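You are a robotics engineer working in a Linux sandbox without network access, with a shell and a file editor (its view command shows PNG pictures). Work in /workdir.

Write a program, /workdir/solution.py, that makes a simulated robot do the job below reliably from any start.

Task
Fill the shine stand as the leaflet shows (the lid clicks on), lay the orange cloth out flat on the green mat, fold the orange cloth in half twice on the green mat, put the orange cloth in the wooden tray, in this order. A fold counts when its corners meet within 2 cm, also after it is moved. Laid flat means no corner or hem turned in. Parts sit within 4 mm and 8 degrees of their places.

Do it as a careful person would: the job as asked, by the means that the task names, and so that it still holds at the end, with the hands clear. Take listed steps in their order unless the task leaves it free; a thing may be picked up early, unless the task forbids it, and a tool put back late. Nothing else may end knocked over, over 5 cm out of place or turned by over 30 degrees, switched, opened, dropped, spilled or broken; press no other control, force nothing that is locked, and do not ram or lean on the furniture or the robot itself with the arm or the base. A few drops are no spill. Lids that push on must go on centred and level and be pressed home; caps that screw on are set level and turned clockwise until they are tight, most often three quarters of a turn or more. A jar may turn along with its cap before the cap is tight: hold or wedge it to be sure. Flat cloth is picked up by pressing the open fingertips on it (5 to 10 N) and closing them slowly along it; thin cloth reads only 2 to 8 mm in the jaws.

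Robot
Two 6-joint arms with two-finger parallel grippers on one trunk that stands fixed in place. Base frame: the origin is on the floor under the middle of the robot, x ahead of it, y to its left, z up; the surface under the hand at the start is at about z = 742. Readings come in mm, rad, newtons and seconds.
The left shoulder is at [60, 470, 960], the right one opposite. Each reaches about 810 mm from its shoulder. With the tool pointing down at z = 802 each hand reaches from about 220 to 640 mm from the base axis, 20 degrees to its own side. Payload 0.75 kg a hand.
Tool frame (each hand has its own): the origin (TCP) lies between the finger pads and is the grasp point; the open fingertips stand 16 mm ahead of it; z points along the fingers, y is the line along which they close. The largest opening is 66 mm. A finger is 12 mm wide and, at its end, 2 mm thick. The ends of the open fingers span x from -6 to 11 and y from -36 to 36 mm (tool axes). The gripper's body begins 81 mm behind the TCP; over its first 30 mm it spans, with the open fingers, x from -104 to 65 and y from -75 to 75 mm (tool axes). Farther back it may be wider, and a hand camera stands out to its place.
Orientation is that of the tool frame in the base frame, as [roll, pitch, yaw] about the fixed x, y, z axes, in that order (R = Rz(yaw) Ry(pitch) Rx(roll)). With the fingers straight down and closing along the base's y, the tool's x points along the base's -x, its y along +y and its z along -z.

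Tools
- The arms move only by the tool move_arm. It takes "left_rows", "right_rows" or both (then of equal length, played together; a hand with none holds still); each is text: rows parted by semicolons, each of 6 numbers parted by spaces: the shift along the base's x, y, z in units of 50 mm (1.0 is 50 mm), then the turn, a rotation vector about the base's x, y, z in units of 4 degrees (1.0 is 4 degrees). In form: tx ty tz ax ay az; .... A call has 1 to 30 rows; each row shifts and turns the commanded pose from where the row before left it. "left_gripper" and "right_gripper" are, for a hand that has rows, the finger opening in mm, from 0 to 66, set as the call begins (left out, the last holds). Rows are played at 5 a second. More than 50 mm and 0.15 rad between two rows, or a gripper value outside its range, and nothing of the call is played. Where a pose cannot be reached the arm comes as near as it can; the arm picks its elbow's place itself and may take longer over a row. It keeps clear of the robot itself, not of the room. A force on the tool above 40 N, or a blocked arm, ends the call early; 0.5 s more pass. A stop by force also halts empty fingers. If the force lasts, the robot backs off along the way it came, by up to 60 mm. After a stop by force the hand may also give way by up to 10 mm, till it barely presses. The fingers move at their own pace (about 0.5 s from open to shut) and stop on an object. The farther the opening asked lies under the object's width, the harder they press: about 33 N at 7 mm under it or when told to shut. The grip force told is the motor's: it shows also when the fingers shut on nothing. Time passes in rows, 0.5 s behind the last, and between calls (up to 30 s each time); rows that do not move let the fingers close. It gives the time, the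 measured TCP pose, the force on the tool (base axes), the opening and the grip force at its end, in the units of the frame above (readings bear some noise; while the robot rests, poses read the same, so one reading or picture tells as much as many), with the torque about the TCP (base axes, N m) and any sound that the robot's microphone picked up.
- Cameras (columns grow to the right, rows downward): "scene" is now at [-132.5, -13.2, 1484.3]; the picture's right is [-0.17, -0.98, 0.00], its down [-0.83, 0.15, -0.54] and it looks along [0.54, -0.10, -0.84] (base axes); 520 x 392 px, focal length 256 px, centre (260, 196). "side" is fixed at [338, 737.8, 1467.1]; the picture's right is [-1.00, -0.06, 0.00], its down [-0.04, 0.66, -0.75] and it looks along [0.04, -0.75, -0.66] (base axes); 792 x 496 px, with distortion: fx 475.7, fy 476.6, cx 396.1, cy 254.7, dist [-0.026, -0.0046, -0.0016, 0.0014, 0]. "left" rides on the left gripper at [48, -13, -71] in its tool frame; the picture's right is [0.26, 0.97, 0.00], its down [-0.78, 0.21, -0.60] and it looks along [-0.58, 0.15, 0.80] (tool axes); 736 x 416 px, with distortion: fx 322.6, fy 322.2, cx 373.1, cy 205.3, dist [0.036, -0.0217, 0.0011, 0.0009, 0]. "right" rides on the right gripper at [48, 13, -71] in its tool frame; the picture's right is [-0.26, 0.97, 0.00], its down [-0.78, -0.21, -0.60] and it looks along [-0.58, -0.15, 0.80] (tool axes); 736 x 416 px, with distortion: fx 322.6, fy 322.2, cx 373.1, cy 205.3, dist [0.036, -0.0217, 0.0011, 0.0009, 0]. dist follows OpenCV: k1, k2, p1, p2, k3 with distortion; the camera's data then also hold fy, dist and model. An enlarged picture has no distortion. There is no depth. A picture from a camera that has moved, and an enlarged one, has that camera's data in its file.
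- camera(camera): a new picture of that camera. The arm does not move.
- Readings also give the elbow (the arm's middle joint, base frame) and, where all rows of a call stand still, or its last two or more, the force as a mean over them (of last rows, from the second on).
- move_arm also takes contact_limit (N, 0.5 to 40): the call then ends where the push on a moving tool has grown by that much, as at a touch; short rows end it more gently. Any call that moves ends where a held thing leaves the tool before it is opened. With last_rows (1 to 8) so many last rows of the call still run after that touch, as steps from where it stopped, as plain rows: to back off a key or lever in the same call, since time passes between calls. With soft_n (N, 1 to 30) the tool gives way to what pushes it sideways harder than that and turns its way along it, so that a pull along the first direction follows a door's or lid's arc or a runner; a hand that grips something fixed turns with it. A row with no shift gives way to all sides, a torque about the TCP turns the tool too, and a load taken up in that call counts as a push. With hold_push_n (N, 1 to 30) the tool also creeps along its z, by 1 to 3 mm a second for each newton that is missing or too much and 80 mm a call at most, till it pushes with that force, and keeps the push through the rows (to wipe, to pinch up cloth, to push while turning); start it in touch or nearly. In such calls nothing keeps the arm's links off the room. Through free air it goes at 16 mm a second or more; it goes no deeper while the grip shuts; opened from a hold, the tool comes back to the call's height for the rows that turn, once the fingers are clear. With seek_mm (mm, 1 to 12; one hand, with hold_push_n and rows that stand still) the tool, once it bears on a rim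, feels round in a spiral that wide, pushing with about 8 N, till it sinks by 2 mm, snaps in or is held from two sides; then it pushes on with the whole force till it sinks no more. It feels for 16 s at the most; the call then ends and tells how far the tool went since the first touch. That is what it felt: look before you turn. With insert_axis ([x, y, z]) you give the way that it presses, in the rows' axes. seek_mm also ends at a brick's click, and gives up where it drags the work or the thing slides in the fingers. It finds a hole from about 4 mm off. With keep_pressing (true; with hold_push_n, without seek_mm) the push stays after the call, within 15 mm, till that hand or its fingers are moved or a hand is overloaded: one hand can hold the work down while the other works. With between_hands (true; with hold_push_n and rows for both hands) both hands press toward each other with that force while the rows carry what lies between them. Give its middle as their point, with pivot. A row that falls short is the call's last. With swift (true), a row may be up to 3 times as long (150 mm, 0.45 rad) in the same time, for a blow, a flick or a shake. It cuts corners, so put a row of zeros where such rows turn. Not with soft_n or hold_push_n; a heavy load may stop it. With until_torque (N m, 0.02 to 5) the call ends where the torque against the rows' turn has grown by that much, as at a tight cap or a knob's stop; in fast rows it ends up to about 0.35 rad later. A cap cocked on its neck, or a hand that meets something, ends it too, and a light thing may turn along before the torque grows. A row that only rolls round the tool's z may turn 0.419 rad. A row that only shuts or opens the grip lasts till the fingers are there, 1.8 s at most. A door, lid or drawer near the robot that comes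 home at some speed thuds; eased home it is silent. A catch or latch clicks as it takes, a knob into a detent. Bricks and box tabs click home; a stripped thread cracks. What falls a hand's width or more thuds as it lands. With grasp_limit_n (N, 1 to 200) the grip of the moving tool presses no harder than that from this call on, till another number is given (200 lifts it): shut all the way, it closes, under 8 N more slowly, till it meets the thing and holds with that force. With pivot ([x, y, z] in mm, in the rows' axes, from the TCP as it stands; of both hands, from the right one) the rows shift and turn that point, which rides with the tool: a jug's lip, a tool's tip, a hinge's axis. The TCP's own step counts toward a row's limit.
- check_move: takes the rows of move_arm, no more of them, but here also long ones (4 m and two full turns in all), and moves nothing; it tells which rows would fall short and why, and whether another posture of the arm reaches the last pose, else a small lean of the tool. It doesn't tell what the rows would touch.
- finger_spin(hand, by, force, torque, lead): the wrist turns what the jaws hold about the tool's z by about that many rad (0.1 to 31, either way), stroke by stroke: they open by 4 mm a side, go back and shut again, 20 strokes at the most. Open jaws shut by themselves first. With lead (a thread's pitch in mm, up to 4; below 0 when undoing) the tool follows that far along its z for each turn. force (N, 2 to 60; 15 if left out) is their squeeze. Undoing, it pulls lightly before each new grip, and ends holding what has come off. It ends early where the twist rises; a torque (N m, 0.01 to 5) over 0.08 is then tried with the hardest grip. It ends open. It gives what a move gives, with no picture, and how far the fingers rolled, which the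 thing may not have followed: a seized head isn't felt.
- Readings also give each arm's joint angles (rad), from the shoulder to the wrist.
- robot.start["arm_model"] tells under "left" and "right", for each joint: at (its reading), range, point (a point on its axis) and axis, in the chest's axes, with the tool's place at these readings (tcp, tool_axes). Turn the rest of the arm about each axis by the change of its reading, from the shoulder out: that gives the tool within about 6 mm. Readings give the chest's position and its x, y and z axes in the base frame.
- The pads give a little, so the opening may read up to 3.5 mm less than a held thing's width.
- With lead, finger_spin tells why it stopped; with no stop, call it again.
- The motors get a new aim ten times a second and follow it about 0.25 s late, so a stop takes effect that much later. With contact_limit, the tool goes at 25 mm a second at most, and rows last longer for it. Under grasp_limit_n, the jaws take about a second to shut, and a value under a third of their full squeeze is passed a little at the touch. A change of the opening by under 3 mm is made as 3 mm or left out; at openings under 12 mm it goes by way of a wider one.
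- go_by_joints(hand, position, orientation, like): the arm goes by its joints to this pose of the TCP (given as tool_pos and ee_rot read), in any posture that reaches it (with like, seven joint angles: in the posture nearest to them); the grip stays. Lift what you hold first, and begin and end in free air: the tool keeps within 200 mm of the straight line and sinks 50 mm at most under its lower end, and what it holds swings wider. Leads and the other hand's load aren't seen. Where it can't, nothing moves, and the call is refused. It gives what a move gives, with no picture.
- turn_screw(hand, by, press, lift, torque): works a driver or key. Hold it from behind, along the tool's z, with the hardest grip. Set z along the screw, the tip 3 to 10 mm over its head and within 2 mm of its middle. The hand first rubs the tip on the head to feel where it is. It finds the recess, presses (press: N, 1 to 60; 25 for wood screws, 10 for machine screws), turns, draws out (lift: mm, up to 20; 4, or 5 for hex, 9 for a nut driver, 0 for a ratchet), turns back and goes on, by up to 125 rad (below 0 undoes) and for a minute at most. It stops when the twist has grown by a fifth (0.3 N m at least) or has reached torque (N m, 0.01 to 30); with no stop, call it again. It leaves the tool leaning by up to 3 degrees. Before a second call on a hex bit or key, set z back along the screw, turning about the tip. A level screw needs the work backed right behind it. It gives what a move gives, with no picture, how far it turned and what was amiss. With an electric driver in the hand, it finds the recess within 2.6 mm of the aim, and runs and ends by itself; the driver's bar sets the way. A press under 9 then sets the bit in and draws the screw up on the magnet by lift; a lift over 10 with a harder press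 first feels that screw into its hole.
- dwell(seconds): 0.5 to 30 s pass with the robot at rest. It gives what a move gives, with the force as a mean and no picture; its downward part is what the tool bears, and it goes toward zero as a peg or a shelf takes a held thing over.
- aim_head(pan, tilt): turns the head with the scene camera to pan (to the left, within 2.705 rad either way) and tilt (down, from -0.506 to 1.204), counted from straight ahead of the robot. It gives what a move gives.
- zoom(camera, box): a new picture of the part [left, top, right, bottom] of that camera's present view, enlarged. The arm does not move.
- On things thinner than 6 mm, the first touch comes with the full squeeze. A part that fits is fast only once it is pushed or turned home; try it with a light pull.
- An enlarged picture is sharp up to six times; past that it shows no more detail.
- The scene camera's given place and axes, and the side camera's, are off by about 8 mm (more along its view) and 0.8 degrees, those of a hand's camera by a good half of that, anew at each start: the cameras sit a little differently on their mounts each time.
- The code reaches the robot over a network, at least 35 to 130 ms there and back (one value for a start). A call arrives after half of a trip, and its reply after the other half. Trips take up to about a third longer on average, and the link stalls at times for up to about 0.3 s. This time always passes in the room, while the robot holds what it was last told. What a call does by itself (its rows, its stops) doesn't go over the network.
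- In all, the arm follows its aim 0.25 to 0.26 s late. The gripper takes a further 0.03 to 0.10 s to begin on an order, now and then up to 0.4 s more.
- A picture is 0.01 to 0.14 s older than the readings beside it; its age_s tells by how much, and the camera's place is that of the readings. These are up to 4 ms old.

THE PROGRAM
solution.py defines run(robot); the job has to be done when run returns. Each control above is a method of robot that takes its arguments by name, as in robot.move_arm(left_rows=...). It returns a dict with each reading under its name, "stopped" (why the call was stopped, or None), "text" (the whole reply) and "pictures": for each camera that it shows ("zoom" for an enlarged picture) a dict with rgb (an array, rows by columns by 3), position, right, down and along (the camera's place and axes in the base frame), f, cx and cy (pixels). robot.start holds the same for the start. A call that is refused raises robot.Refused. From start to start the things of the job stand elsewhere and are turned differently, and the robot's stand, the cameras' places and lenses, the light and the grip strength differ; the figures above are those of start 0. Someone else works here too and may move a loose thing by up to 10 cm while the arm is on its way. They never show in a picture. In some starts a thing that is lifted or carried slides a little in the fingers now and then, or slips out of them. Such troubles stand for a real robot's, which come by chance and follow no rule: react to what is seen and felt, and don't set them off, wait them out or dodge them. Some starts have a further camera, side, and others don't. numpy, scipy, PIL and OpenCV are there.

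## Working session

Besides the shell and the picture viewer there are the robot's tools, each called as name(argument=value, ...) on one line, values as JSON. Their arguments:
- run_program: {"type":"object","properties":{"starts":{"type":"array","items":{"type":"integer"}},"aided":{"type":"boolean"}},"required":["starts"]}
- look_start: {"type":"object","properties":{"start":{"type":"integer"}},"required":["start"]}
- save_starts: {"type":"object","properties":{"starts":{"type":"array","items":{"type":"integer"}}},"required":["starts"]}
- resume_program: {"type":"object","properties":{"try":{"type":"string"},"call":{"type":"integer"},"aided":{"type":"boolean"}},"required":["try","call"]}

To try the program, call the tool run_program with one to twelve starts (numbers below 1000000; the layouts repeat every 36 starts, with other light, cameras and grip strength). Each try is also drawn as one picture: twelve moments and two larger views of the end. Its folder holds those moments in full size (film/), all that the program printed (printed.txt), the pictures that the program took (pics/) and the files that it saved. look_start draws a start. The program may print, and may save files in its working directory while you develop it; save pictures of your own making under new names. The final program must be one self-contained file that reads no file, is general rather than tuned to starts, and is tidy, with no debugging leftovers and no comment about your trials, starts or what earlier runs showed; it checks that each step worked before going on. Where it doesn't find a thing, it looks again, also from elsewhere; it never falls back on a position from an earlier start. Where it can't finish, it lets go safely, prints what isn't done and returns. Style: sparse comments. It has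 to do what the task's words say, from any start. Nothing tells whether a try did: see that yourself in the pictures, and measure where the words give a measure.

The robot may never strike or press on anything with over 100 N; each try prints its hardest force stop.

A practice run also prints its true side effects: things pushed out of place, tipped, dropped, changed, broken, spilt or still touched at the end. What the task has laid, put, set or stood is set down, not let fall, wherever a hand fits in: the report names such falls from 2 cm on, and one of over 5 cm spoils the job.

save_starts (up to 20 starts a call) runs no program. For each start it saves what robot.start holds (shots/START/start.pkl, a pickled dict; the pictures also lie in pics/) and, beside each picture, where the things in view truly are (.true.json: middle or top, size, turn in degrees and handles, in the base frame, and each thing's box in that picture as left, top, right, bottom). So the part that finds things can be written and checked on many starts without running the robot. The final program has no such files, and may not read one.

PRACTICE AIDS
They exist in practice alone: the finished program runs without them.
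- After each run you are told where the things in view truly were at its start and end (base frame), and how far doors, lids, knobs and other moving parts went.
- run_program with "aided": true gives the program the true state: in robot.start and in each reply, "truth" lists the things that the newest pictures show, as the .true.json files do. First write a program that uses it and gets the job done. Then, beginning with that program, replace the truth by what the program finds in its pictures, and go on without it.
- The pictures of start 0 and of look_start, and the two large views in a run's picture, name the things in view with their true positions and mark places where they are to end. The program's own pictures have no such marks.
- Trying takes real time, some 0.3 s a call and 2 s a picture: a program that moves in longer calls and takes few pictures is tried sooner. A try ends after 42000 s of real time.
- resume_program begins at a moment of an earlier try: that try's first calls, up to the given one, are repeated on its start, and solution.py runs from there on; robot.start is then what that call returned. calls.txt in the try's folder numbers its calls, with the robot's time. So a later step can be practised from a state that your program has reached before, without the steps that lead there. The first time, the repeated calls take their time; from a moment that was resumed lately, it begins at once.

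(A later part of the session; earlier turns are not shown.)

View /workdir/tmp/v.png

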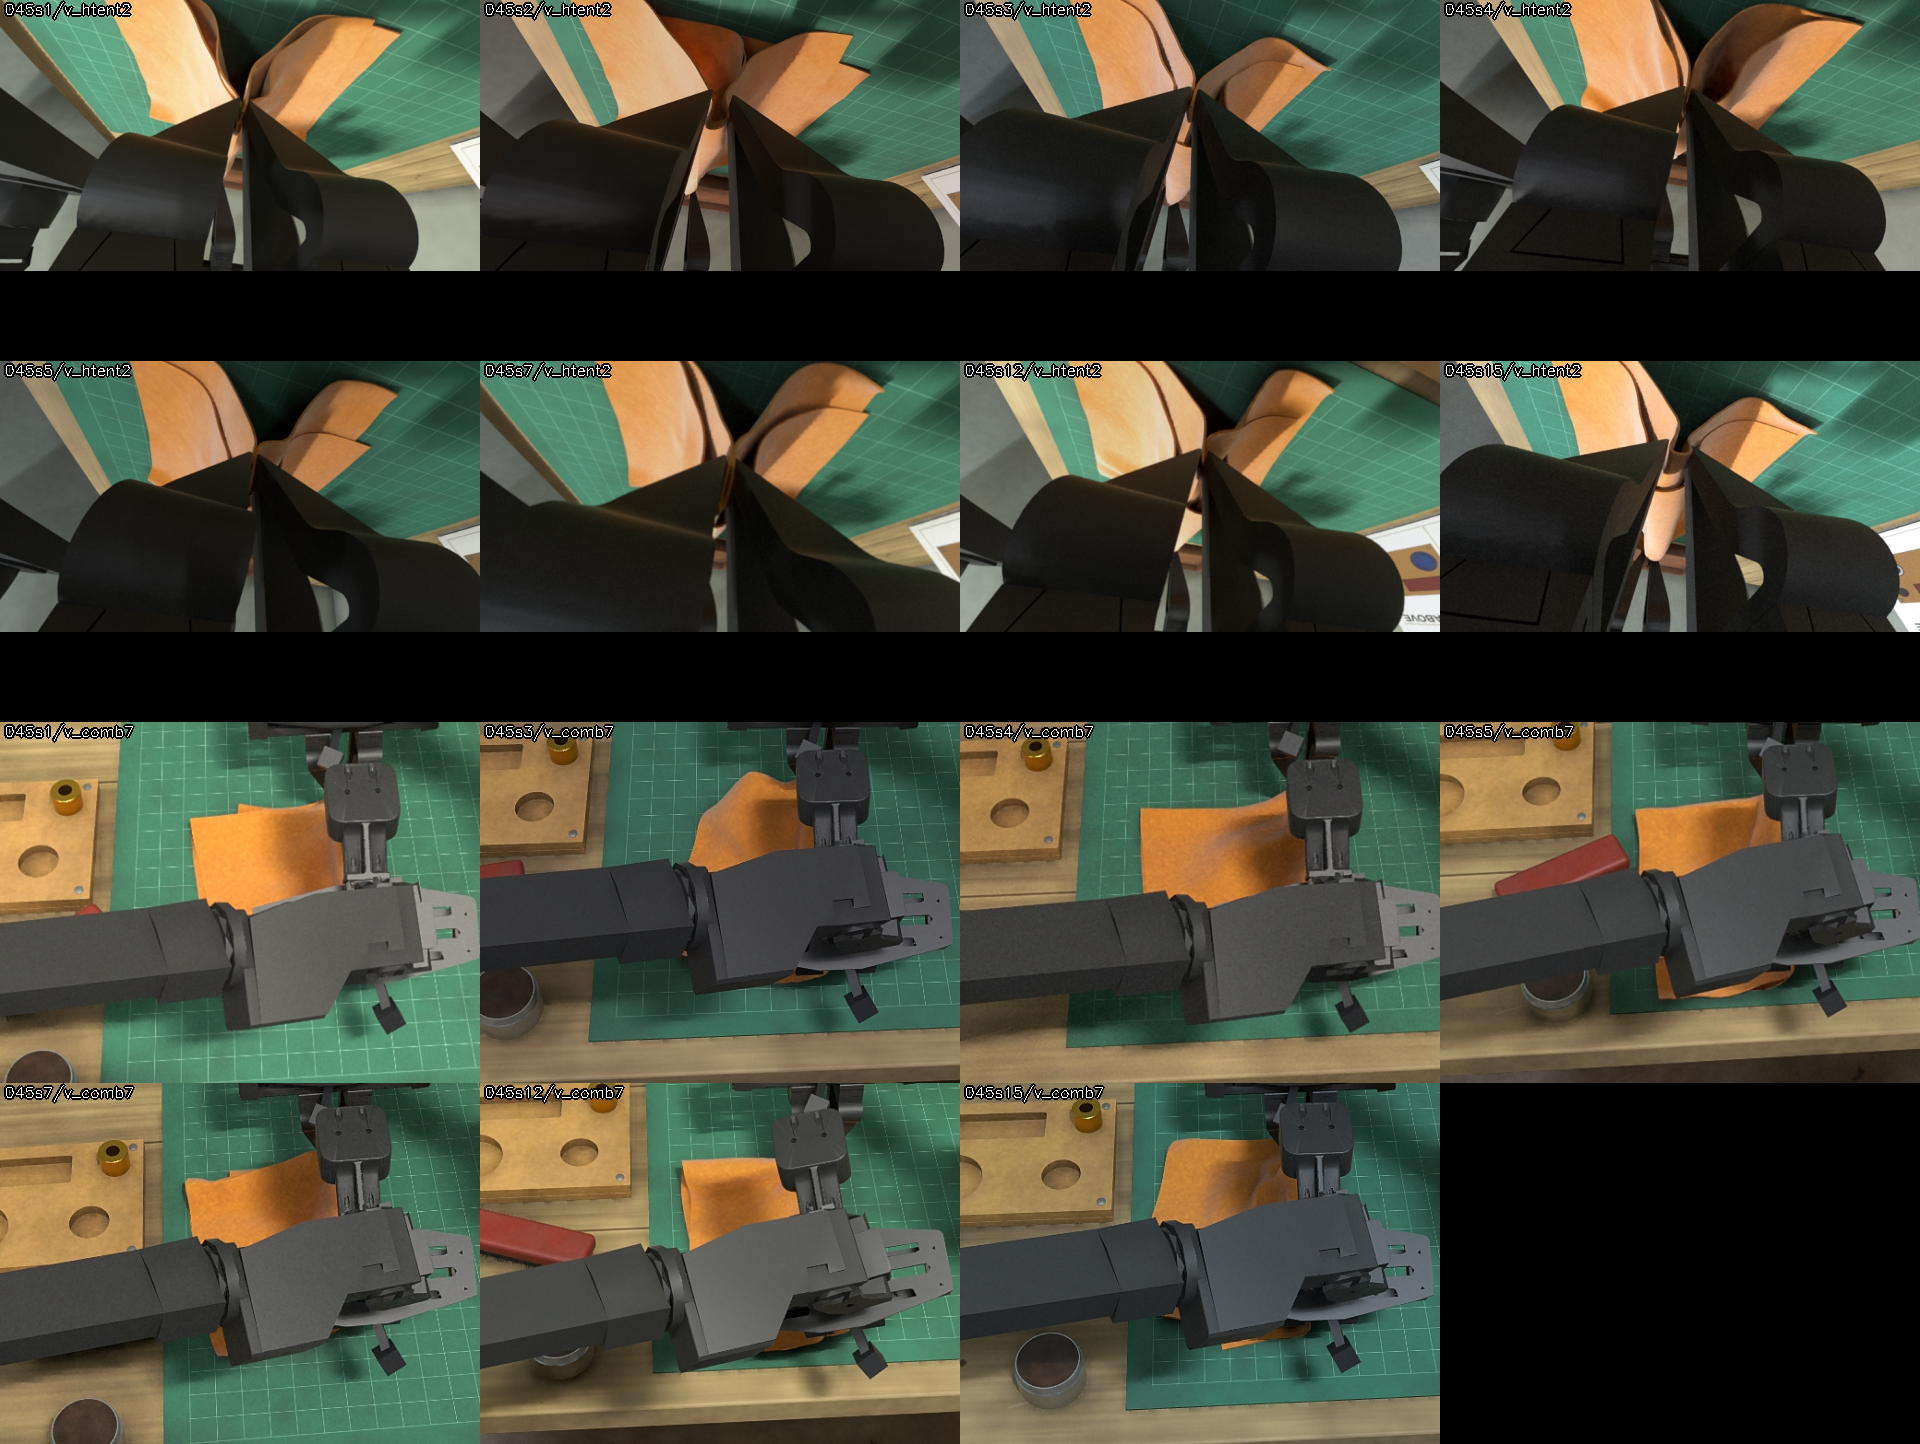

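```bash
cd /workdir && wc -l src/*.py solution.py && cat solution.py && cat src/cloth.py
```

```text
  216 src/calib.py
   53 src/clear.py
  216 src/cloth.py
  117 src/clothvis.py
  489 src/core.py
  132 src/devlib.py
  309 src/fill.py
   44 src/pair.py
  186 src/things.py
   16 solution.py
 1778 total
import sys; sys.path.insert(0,'/workdir/src')
from cloth import *
A,B,C,D=dict(),dict(o1=60,o2=62),dict(hem=13,tilt=30,o1=44),dict(o1=60,o2=62,hem=13,force=12,spine=22)
V={2:A,3:B,1:C,15:D,4:C,7:D,5:B,12:A}
def run(robot):
    P.update(V[start_no()]); log('RESULT',*V[start_no()].values())
    try:
        rig,mat=begin(robot); virtual_stand(mat); f=Folding(rig,mat); s=f.see()
        s=again(f,f.spread,s); note(f,'flat',s,mat); checkpoint(rig,mat,'flat')
        s=f.fold_once(s); note(f,'fold1',s,f.place); log('RESULT m1',spread(f.place.local(true_corners(f)),1)); checkpoint(rig,mat,'fold1')
        try: s=f.fold_again(s)
        except Mishap as e:
            log('TROUBLE',e); s=f.see(s.centre,220,7); note(f,'fold2',s,f.place); raise
        note(f,'fold2',s,f.place); log('RESULT m2',spread(true_corners(f),2),I(f.place.local(true_corners(f)))); checkpoint(rig,mat,'fold2')
    except Trouble as e: log('TROUBLE',e)
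    away(rig)
from devlib import *
from calib import *
from clothvis import *
from things import *
from pair import *

# ---------------------------------------------------------------- handling the cloth

BITE, INSET = 36.0, 16.0  # how much cloth a pinch takes up, and how far from a corner it is made
ONE_LAYER, TWO_LAYERS = 1.2, 1.2  # least jaw readings
P = dict(rot=0, shift=2, hem=10, tilt=24, spine=16, force=9, mid=0, o1=50, o2=54, taut=4, o3=30, roll3=-8, force3=4, sweep3=0)  # DEV


class Mishap(Trouble):
    """Something that a new attempt may put right."""


def hem_frame(a, b):
    """The frame between two points, with a on its +y side."""
    return Pose(at_height((a + b) / 2, MAT_Z), rot_z(heading(a - b) - np.pi / 2))


class Hem:
    """A line of the cloth between the two hands, along the y of its frames."""

    def __init__(self, rig, arms, span, sides=(1, -1), tilts=(0, 0)):
        self.rig, self.arms, self.span, self.sides, self.tilts = rig, arms, span, sides, np.radians(tilts)

    def at(self, frame, x, z, roll=0.0, wider=0.0, opening=0.0):
        """The hands' poses with their lower fingertips at x and z."""
        half = (self.span + wider) / 2
        poses = hands_at(self.arms, frame, [[x, half, z], [x, -half, z]], np.radians(roll), self.sides, self.tilts)
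        return {arm: pose.shifted(abs(pose.R[2, 1]) * opening / 2 * UP) for arm, pose in poses.items()}

    def go(self, *stations, **options):
        if not self.rig.move({arm: [station[arm] for station in stations] for arm in self.arms}, **options):
            raise Mishap("a move with the cloth was cut short")

    def carry(self, frame, *places, **options):
        self.go(*(self.at(frame, *place) for place in places), **options)
        if min(arm.opening for arm in self.arms) < ONE_LAYER:
            raise Mishap("the cloth slipped out of the fingers")

    def lay(self, start, frame, half, hang, thickness):
        """Brushes the hanging ends along the mat, so that they cannot tuck under, and lays the fold after them."""
        twist = start.twist_to(frame @ Pose([-48, 0, 0]))
        self.go(*(self.at(start.moved(part * twist), 0, hang + 50) for part in np.linspace(0, 1, 9)), step=25, rest=6)
        self.carry(frame, (-48, hang + 24), (33, hang - 22), (hang - 32, 40 + (hang - 40) / 14), step=20, rest=2)
        snap(self.rig, 'comb%d' % thickness, frame.p, 200); log('TR comb', I(frame.local(self.rig.tc())))  # DEV
        self.carry(frame, (hang - 14, 24, 10), (hang - 4, thickness + 7, 10), step=12)
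        self.go(self.at(frame, hang - 4, thickness + 7, 10, opening=26), grip=26)
        self.go(self.at(frame, half + 8, thickness + 8, opening=26), step=10)
        self.leave(frame, half)

    def leave(self, frame, x):
        self.go(self.at(frame, x, 70), self.at(frame, x, 150, wider=20), step=25)
        self.rig.park()


class Folding:
    def __init__(self, rig, mat):
        self.rig, self.mat = rig, mat
        self.left, self.right = rig.arms
        Rig.tc = lambda _: true_corners(self)  # DEV

    def see(self, point=None, radius=330, height=2):
        return see_cloth(self.rig, self.mat, point, radius, height)

    def pinch(self, shape, grips, least, force=7.0, sweep=0.0):
        """Pinches the cloth, unless it has been moved, and lifts it a little."""
        rig = self.rig

        def to(rise, shift=0.0, **options):
            return rig.move({arm: [grip.shifted(rise * UP + shift)] for arm, grip in grips.items()}, **options)

        if not to(16):
            raise Mishap("the way to the cloth was blocked")
        rig.settle({arm: grip.shifted(14 * UP) for arm, grip in grips.items()}, 2.0, 2)
        if not shape.still_in(rig.head_view(shape.centre, 260), self.mat):
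            raise Mishap("the cloth was moved")
        done = (to(0, step=5, free=False) and to(0, rows=2, push=-force * UP)
                and to(0, sweep, rows=2, push=-force * UP, grip=0, grasp_limit_n=200) and to(33, sweep, step=15))
        st(rig, 'lift', *grips)  # DEV
        if not done or min(arm.opening for arm in grips) < least:
            raise Mishap("the pinch missed")

    def spread(self, shape):
        """Lifts the cloth by its two near corners and lays it down from the far end."""
        rig, mat = self.rig, self.mat
        corners = [corner for corner in shape.corners if corner.angle < 2 and corner.bluntness < 5]
        pairs = [(a, b) for a in corners for b in corners if 230 < (b.index - a.index) % len(shape.edge) < 340]
        pair = min(pairs, key=lambda pair: pair[0].p[0] + pair[1].p[0] - pair[0].p[1] + pair[1].p[1])
        grips = {}
        for arm, corner, side in zip(rig.arms, pair, (1, -1)):
            frame = Pose(corner.p, rot_z(corner.inward + side * np.pi / 4))
            grips[arm] = hand_at(arm, frame, [BITE / 2 - 2, -side * INSET, 1.5], side)
        rig.move({arm: [grip.shifted(110 * UP)] for arm, grip in grips.items()}, grip=BITE + 4)
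        self.pinch(shape, grips, ONE_LAYER)
        hem = Hem(rig, rig.arms, CLOTH_WIDTH - 2 * INSET - 4)
        remote = np.interp(norm((mat.p - self.left.shoulder)[:2]), [720, 790], [0, 1])
        frame = mat @ Pose([max(-222 + 17 * remote, 247 - mat.p[0]), -3, 0], rot_z(0.17 * remote))
        start = frame @ Pose([0, 12, 0])
        aside = start.local(self.left.shoulder) - [0, hem.span / 2, 0]
        far = min(392, aside[0] + np.sqrt(790 ** 2 - aside[1] ** 2))
        hem.carry(start, (170, 200), (230, 350), (far, 346), step=30, rest=7)
        hem.go(hem.at(start, far, 329), hem.at(start, far - 60, 274), hem.at(frame, 66, 40), step=25)
        hem.carry(frame, (41, 12), step=20)
        hem.carry(frame, (BITE, 1.5), rows=2, free=False)
        hem.go(hem.at(frame, BITE, 1.5), push=-3 * UP)
        hem.go(hem.at(frame, 12, 1.5), grip=44, rows=2, push=-3 * UP)
        hem.leave(frame, 12)
        return self.see()

    def nip(self, hem, frame, opening, force, z):
        rig = self.rig
        hem.go(hem.at(frame, 0, 150, wider=30), hem.at(frame, 0, 60), grip=opening)
        grips = hem.at(frame, 0, z)
        hem.go({arm: grip.shifted(16 * UP) for arm, grip in grips.items()})
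        rig.settle({arm: grip.shifted(14 * UP) for arm, grip in grips.items()}, 1.5, 2)
        if hem.span < 200:
            view = hand_view(rig, self.left)
            spot = frame @ Pose([0, -hem.span / 2, 2])
            keep('hover', view, spot)  # DEV
            across = np.arange(-28, 14, 0.5)
            lines = spot.apply([[[x, y, 0] for y in across] for x in (-opening / 2, 0, opening / 2)])
            red = sample(chroma(view.rgb), view.project(lines))[..., 0]
            edges = across[(red > 0.1).argmax(1)]
            log('RESULT edges', edges)  # DEV
            shift = np.clip(np.sort(edges)[1:].mean() + P['hem'], -6, 6)
            hem.span -= shift
            frame.p += shift / 2 * frame.R[:, 1]
            grips = hem.at(frame, 0, z)
            rig.settle({arm: grip.shifted(8 * UP) for arm, grip in grips.items() if arm is self.left}, 1.0, 3)
        hem.go(grips, step=5, free=False)
        hem.go(grips, rows=2, push=-force * UP)
        if hem.span < 200: cv2.imwrite('v_down.png', hand_view(rig, self.left).rgb[..., ::-1])  # DEV
        t = rig.reply['t']; pre = [frame.R.T @ (a.pose.apply(FINGERTIP) - grips[a].apply(FINGERTIP)) for a in hem.arms]  # DEV
        hem.go(grips, rows=2, push=-force * UP, grip=0, grasp_limit_n=200)
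        log('RESULT t%.1f' % (rig.reply['t'] - t), *['%s%s o%.1f' % (a.side[0], I(p), a.opening) for a, p in zip(hem.arms, pre)])  # DEV

    def tent(self, hem, frame, height, tag):
        hem.span += P['taut']
        for _ in range(2):
            try:
                hem.carry(frame, (0, 35, 0, -3 - P['taut']), (0, height), step=15, rest=1)
                break
            except Mishap:
                st(self.rig, 'RESULT stop')  # DEV
                if min(arm.opening for arm in hem.arms) < ONE_LAYER:
                    raise
        v = snap(self.rig, tag, frame.p, 230); c = true_corners(self); keep(tag, v, self.mat, frame, c, hem.span)  # DEV
        log('TR', tag, I(frame.local(c)), 'o', [round(a.opening, 1) for a in hem.arms], 'span err %.1f' % (norm(self.left.pose.apply(FINGERTIP) - self.right.pose.apply(FINGERTIP)) - hem.span))  # DEV
        cv2.imwrite('v_h%s.png' % tag, hand_view(self.rig, self.left if hem.span < 200 else self.right).rgb[..., ::-1])  # DEV

    def fold(self, a, b, tilts, length, place, thickness, opening):
        frame, hem = hem_frame(a, b), Hem(self.rig, (self.right, self.left), norm(a - b), (1, 1), tilts)
        log('TR before', I(frame.local(true_corners(self))), 'span %.0f' % hem.span)  # DEV
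        self.nip(hem, frame, opening, P['force'], 2)
        try:
            self.tent(hem, frame, length / 4, 'tent%d' % (thickness // 3))
            q = np.abs(frame.local(true_corners(self))[:, 0])  # DEV
            if thickness > 5 and q[2] + q[3] - q[0] - q[1] > 26: raise Mishap('pinch: one layer')  # DEV
        except Mishap:
            hem.go(hem.at(frame, 0, 14, 0, -P['taut']), step=15)
            hem.go(hem.at(frame, 0, 2, 0, -P['taut']), rows=2, push=-4 * UP)
            hem.go(hem.at(frame, 0, 2, 0, -P['taut']), rows=2, push=-4 * UP, grip=66)
            hem.leave(frame, 0)
            raise Mishap("the pinch missed")
        self.place = place = self.mat @ Pose(at_height(place, 0), rot_z(-np.pi / 2))
        hem.lay(frame, place, length / 2, (length - opening) / 2, thickness)
        return self.see(place.apply([length / 4, 0, 0]), length * 0.62, thickness + 3)

    def fold_once(self, shape):
        """Lifts the cloth by the middles of its sides and lays it down with the hems to the left."""
        near_left, near_right, far_right, far_left = corners = [corner.p for corner in shape.extremes()]
        way = heading(unit(near_right - far_left) + unit(near_left - far_right))
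        middle = Pose(np.mean(corners, 0), rot_z(way + np.radians(P['rot'])))
        x = max(self.mat.p[0] - 74, 412)
        place = np.array([x, max(min(self.mat.p[1] + 145, -20), 653 - np.sqrt(732 ** 2 - (x - 192) ** 2))]) - self.mat.p[:2]
        return self.fold(*shape.chord(middle, -P['shift'], 13, 13), (0, 0), CLOTH_LENGTH, place, 4, P['o1'])

    def fold_again(self, shape):
        """The same across. The hem is taken by the corners of the fingertips, where the lower layer shows."""
        near_left, _, _, far_left = (corner.p for corner in shape.extremes())
        middle = Pose((near_left + far_left) / 2, rot_z(heading(near_left - far_left)))
        place = max(-120, 400 - self.mat.p[0]), min(160, 10 - self.mat.p[1])
        return self.fold(*shape.chord(middle, P['mid'], P['spine'], P['hem']), (4, -P['tilt']), CLOTH_WIDTH, place, 7, P['o2'])

    def find_tray(self):
        for radius in (260, 420):
            middle = self.mat.apply([0, -350, 0])
            pose, support = TRAY.search(self.rig.head_view(middle, radius), middle, (radius, radius))
            log('tray', round(support, 2), pose and self.mat.local(pose.p))  # DEV
            if support > TRAY.enough:
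                return Pose(pose.p + 5 * UP, rot_z(np.pi / 2 + wrap(pose.yaw, np.pi)))
        raise Trouble("the wooden tray was not found")

    def stow(self, shape):
        """Draws the folded cloth into the tray by the middle of its last fold."""
        rig, arm = self.rig, self.right
        tray = self.find_tray()
        box = shape.box()[0]
        spine = Pose(shape.edge_at(box @ Pose(np.zeros(3), rot_z(np.pi)), 0), box.R @ rot_z(np.pi / 2))

        def at(frame, x, z, roll=0.0):
            return finger_pose(frame, frame.apply([x, 0, z]), -1, 0, np.radians(roll))

        x = P['o3'] / 2 - 4
        rig.move({arm: [at(spine, x, 120), at(spine, x, 50, P['roll3'])]}, grip=P['o3'])
        self.pinch(shape, {arm: at(spine, x, 4, P['roll3'])}, TWO_LAYERS, P['force3'], P['sweep3'] * spine.R[:, 0])
        rig.move({arm: [at(spine, -25, 48), at(tray, 165, 48), at(tray, 90, 48), at(tray, 0, 40), at(tray, -62, 22, 15),
                        at(tray, -68, 14, 30)]}, step=15)
        rig.move({arm: [arm.aim]}, grip=30)
        rig.move({arm: [arm.aim.shifted(-80 * arm.aim.R[:, 2])]}, step=15)
        rig.park(arm)
        snap(rig, 'tray', tray.p, 170)  # DEV
```

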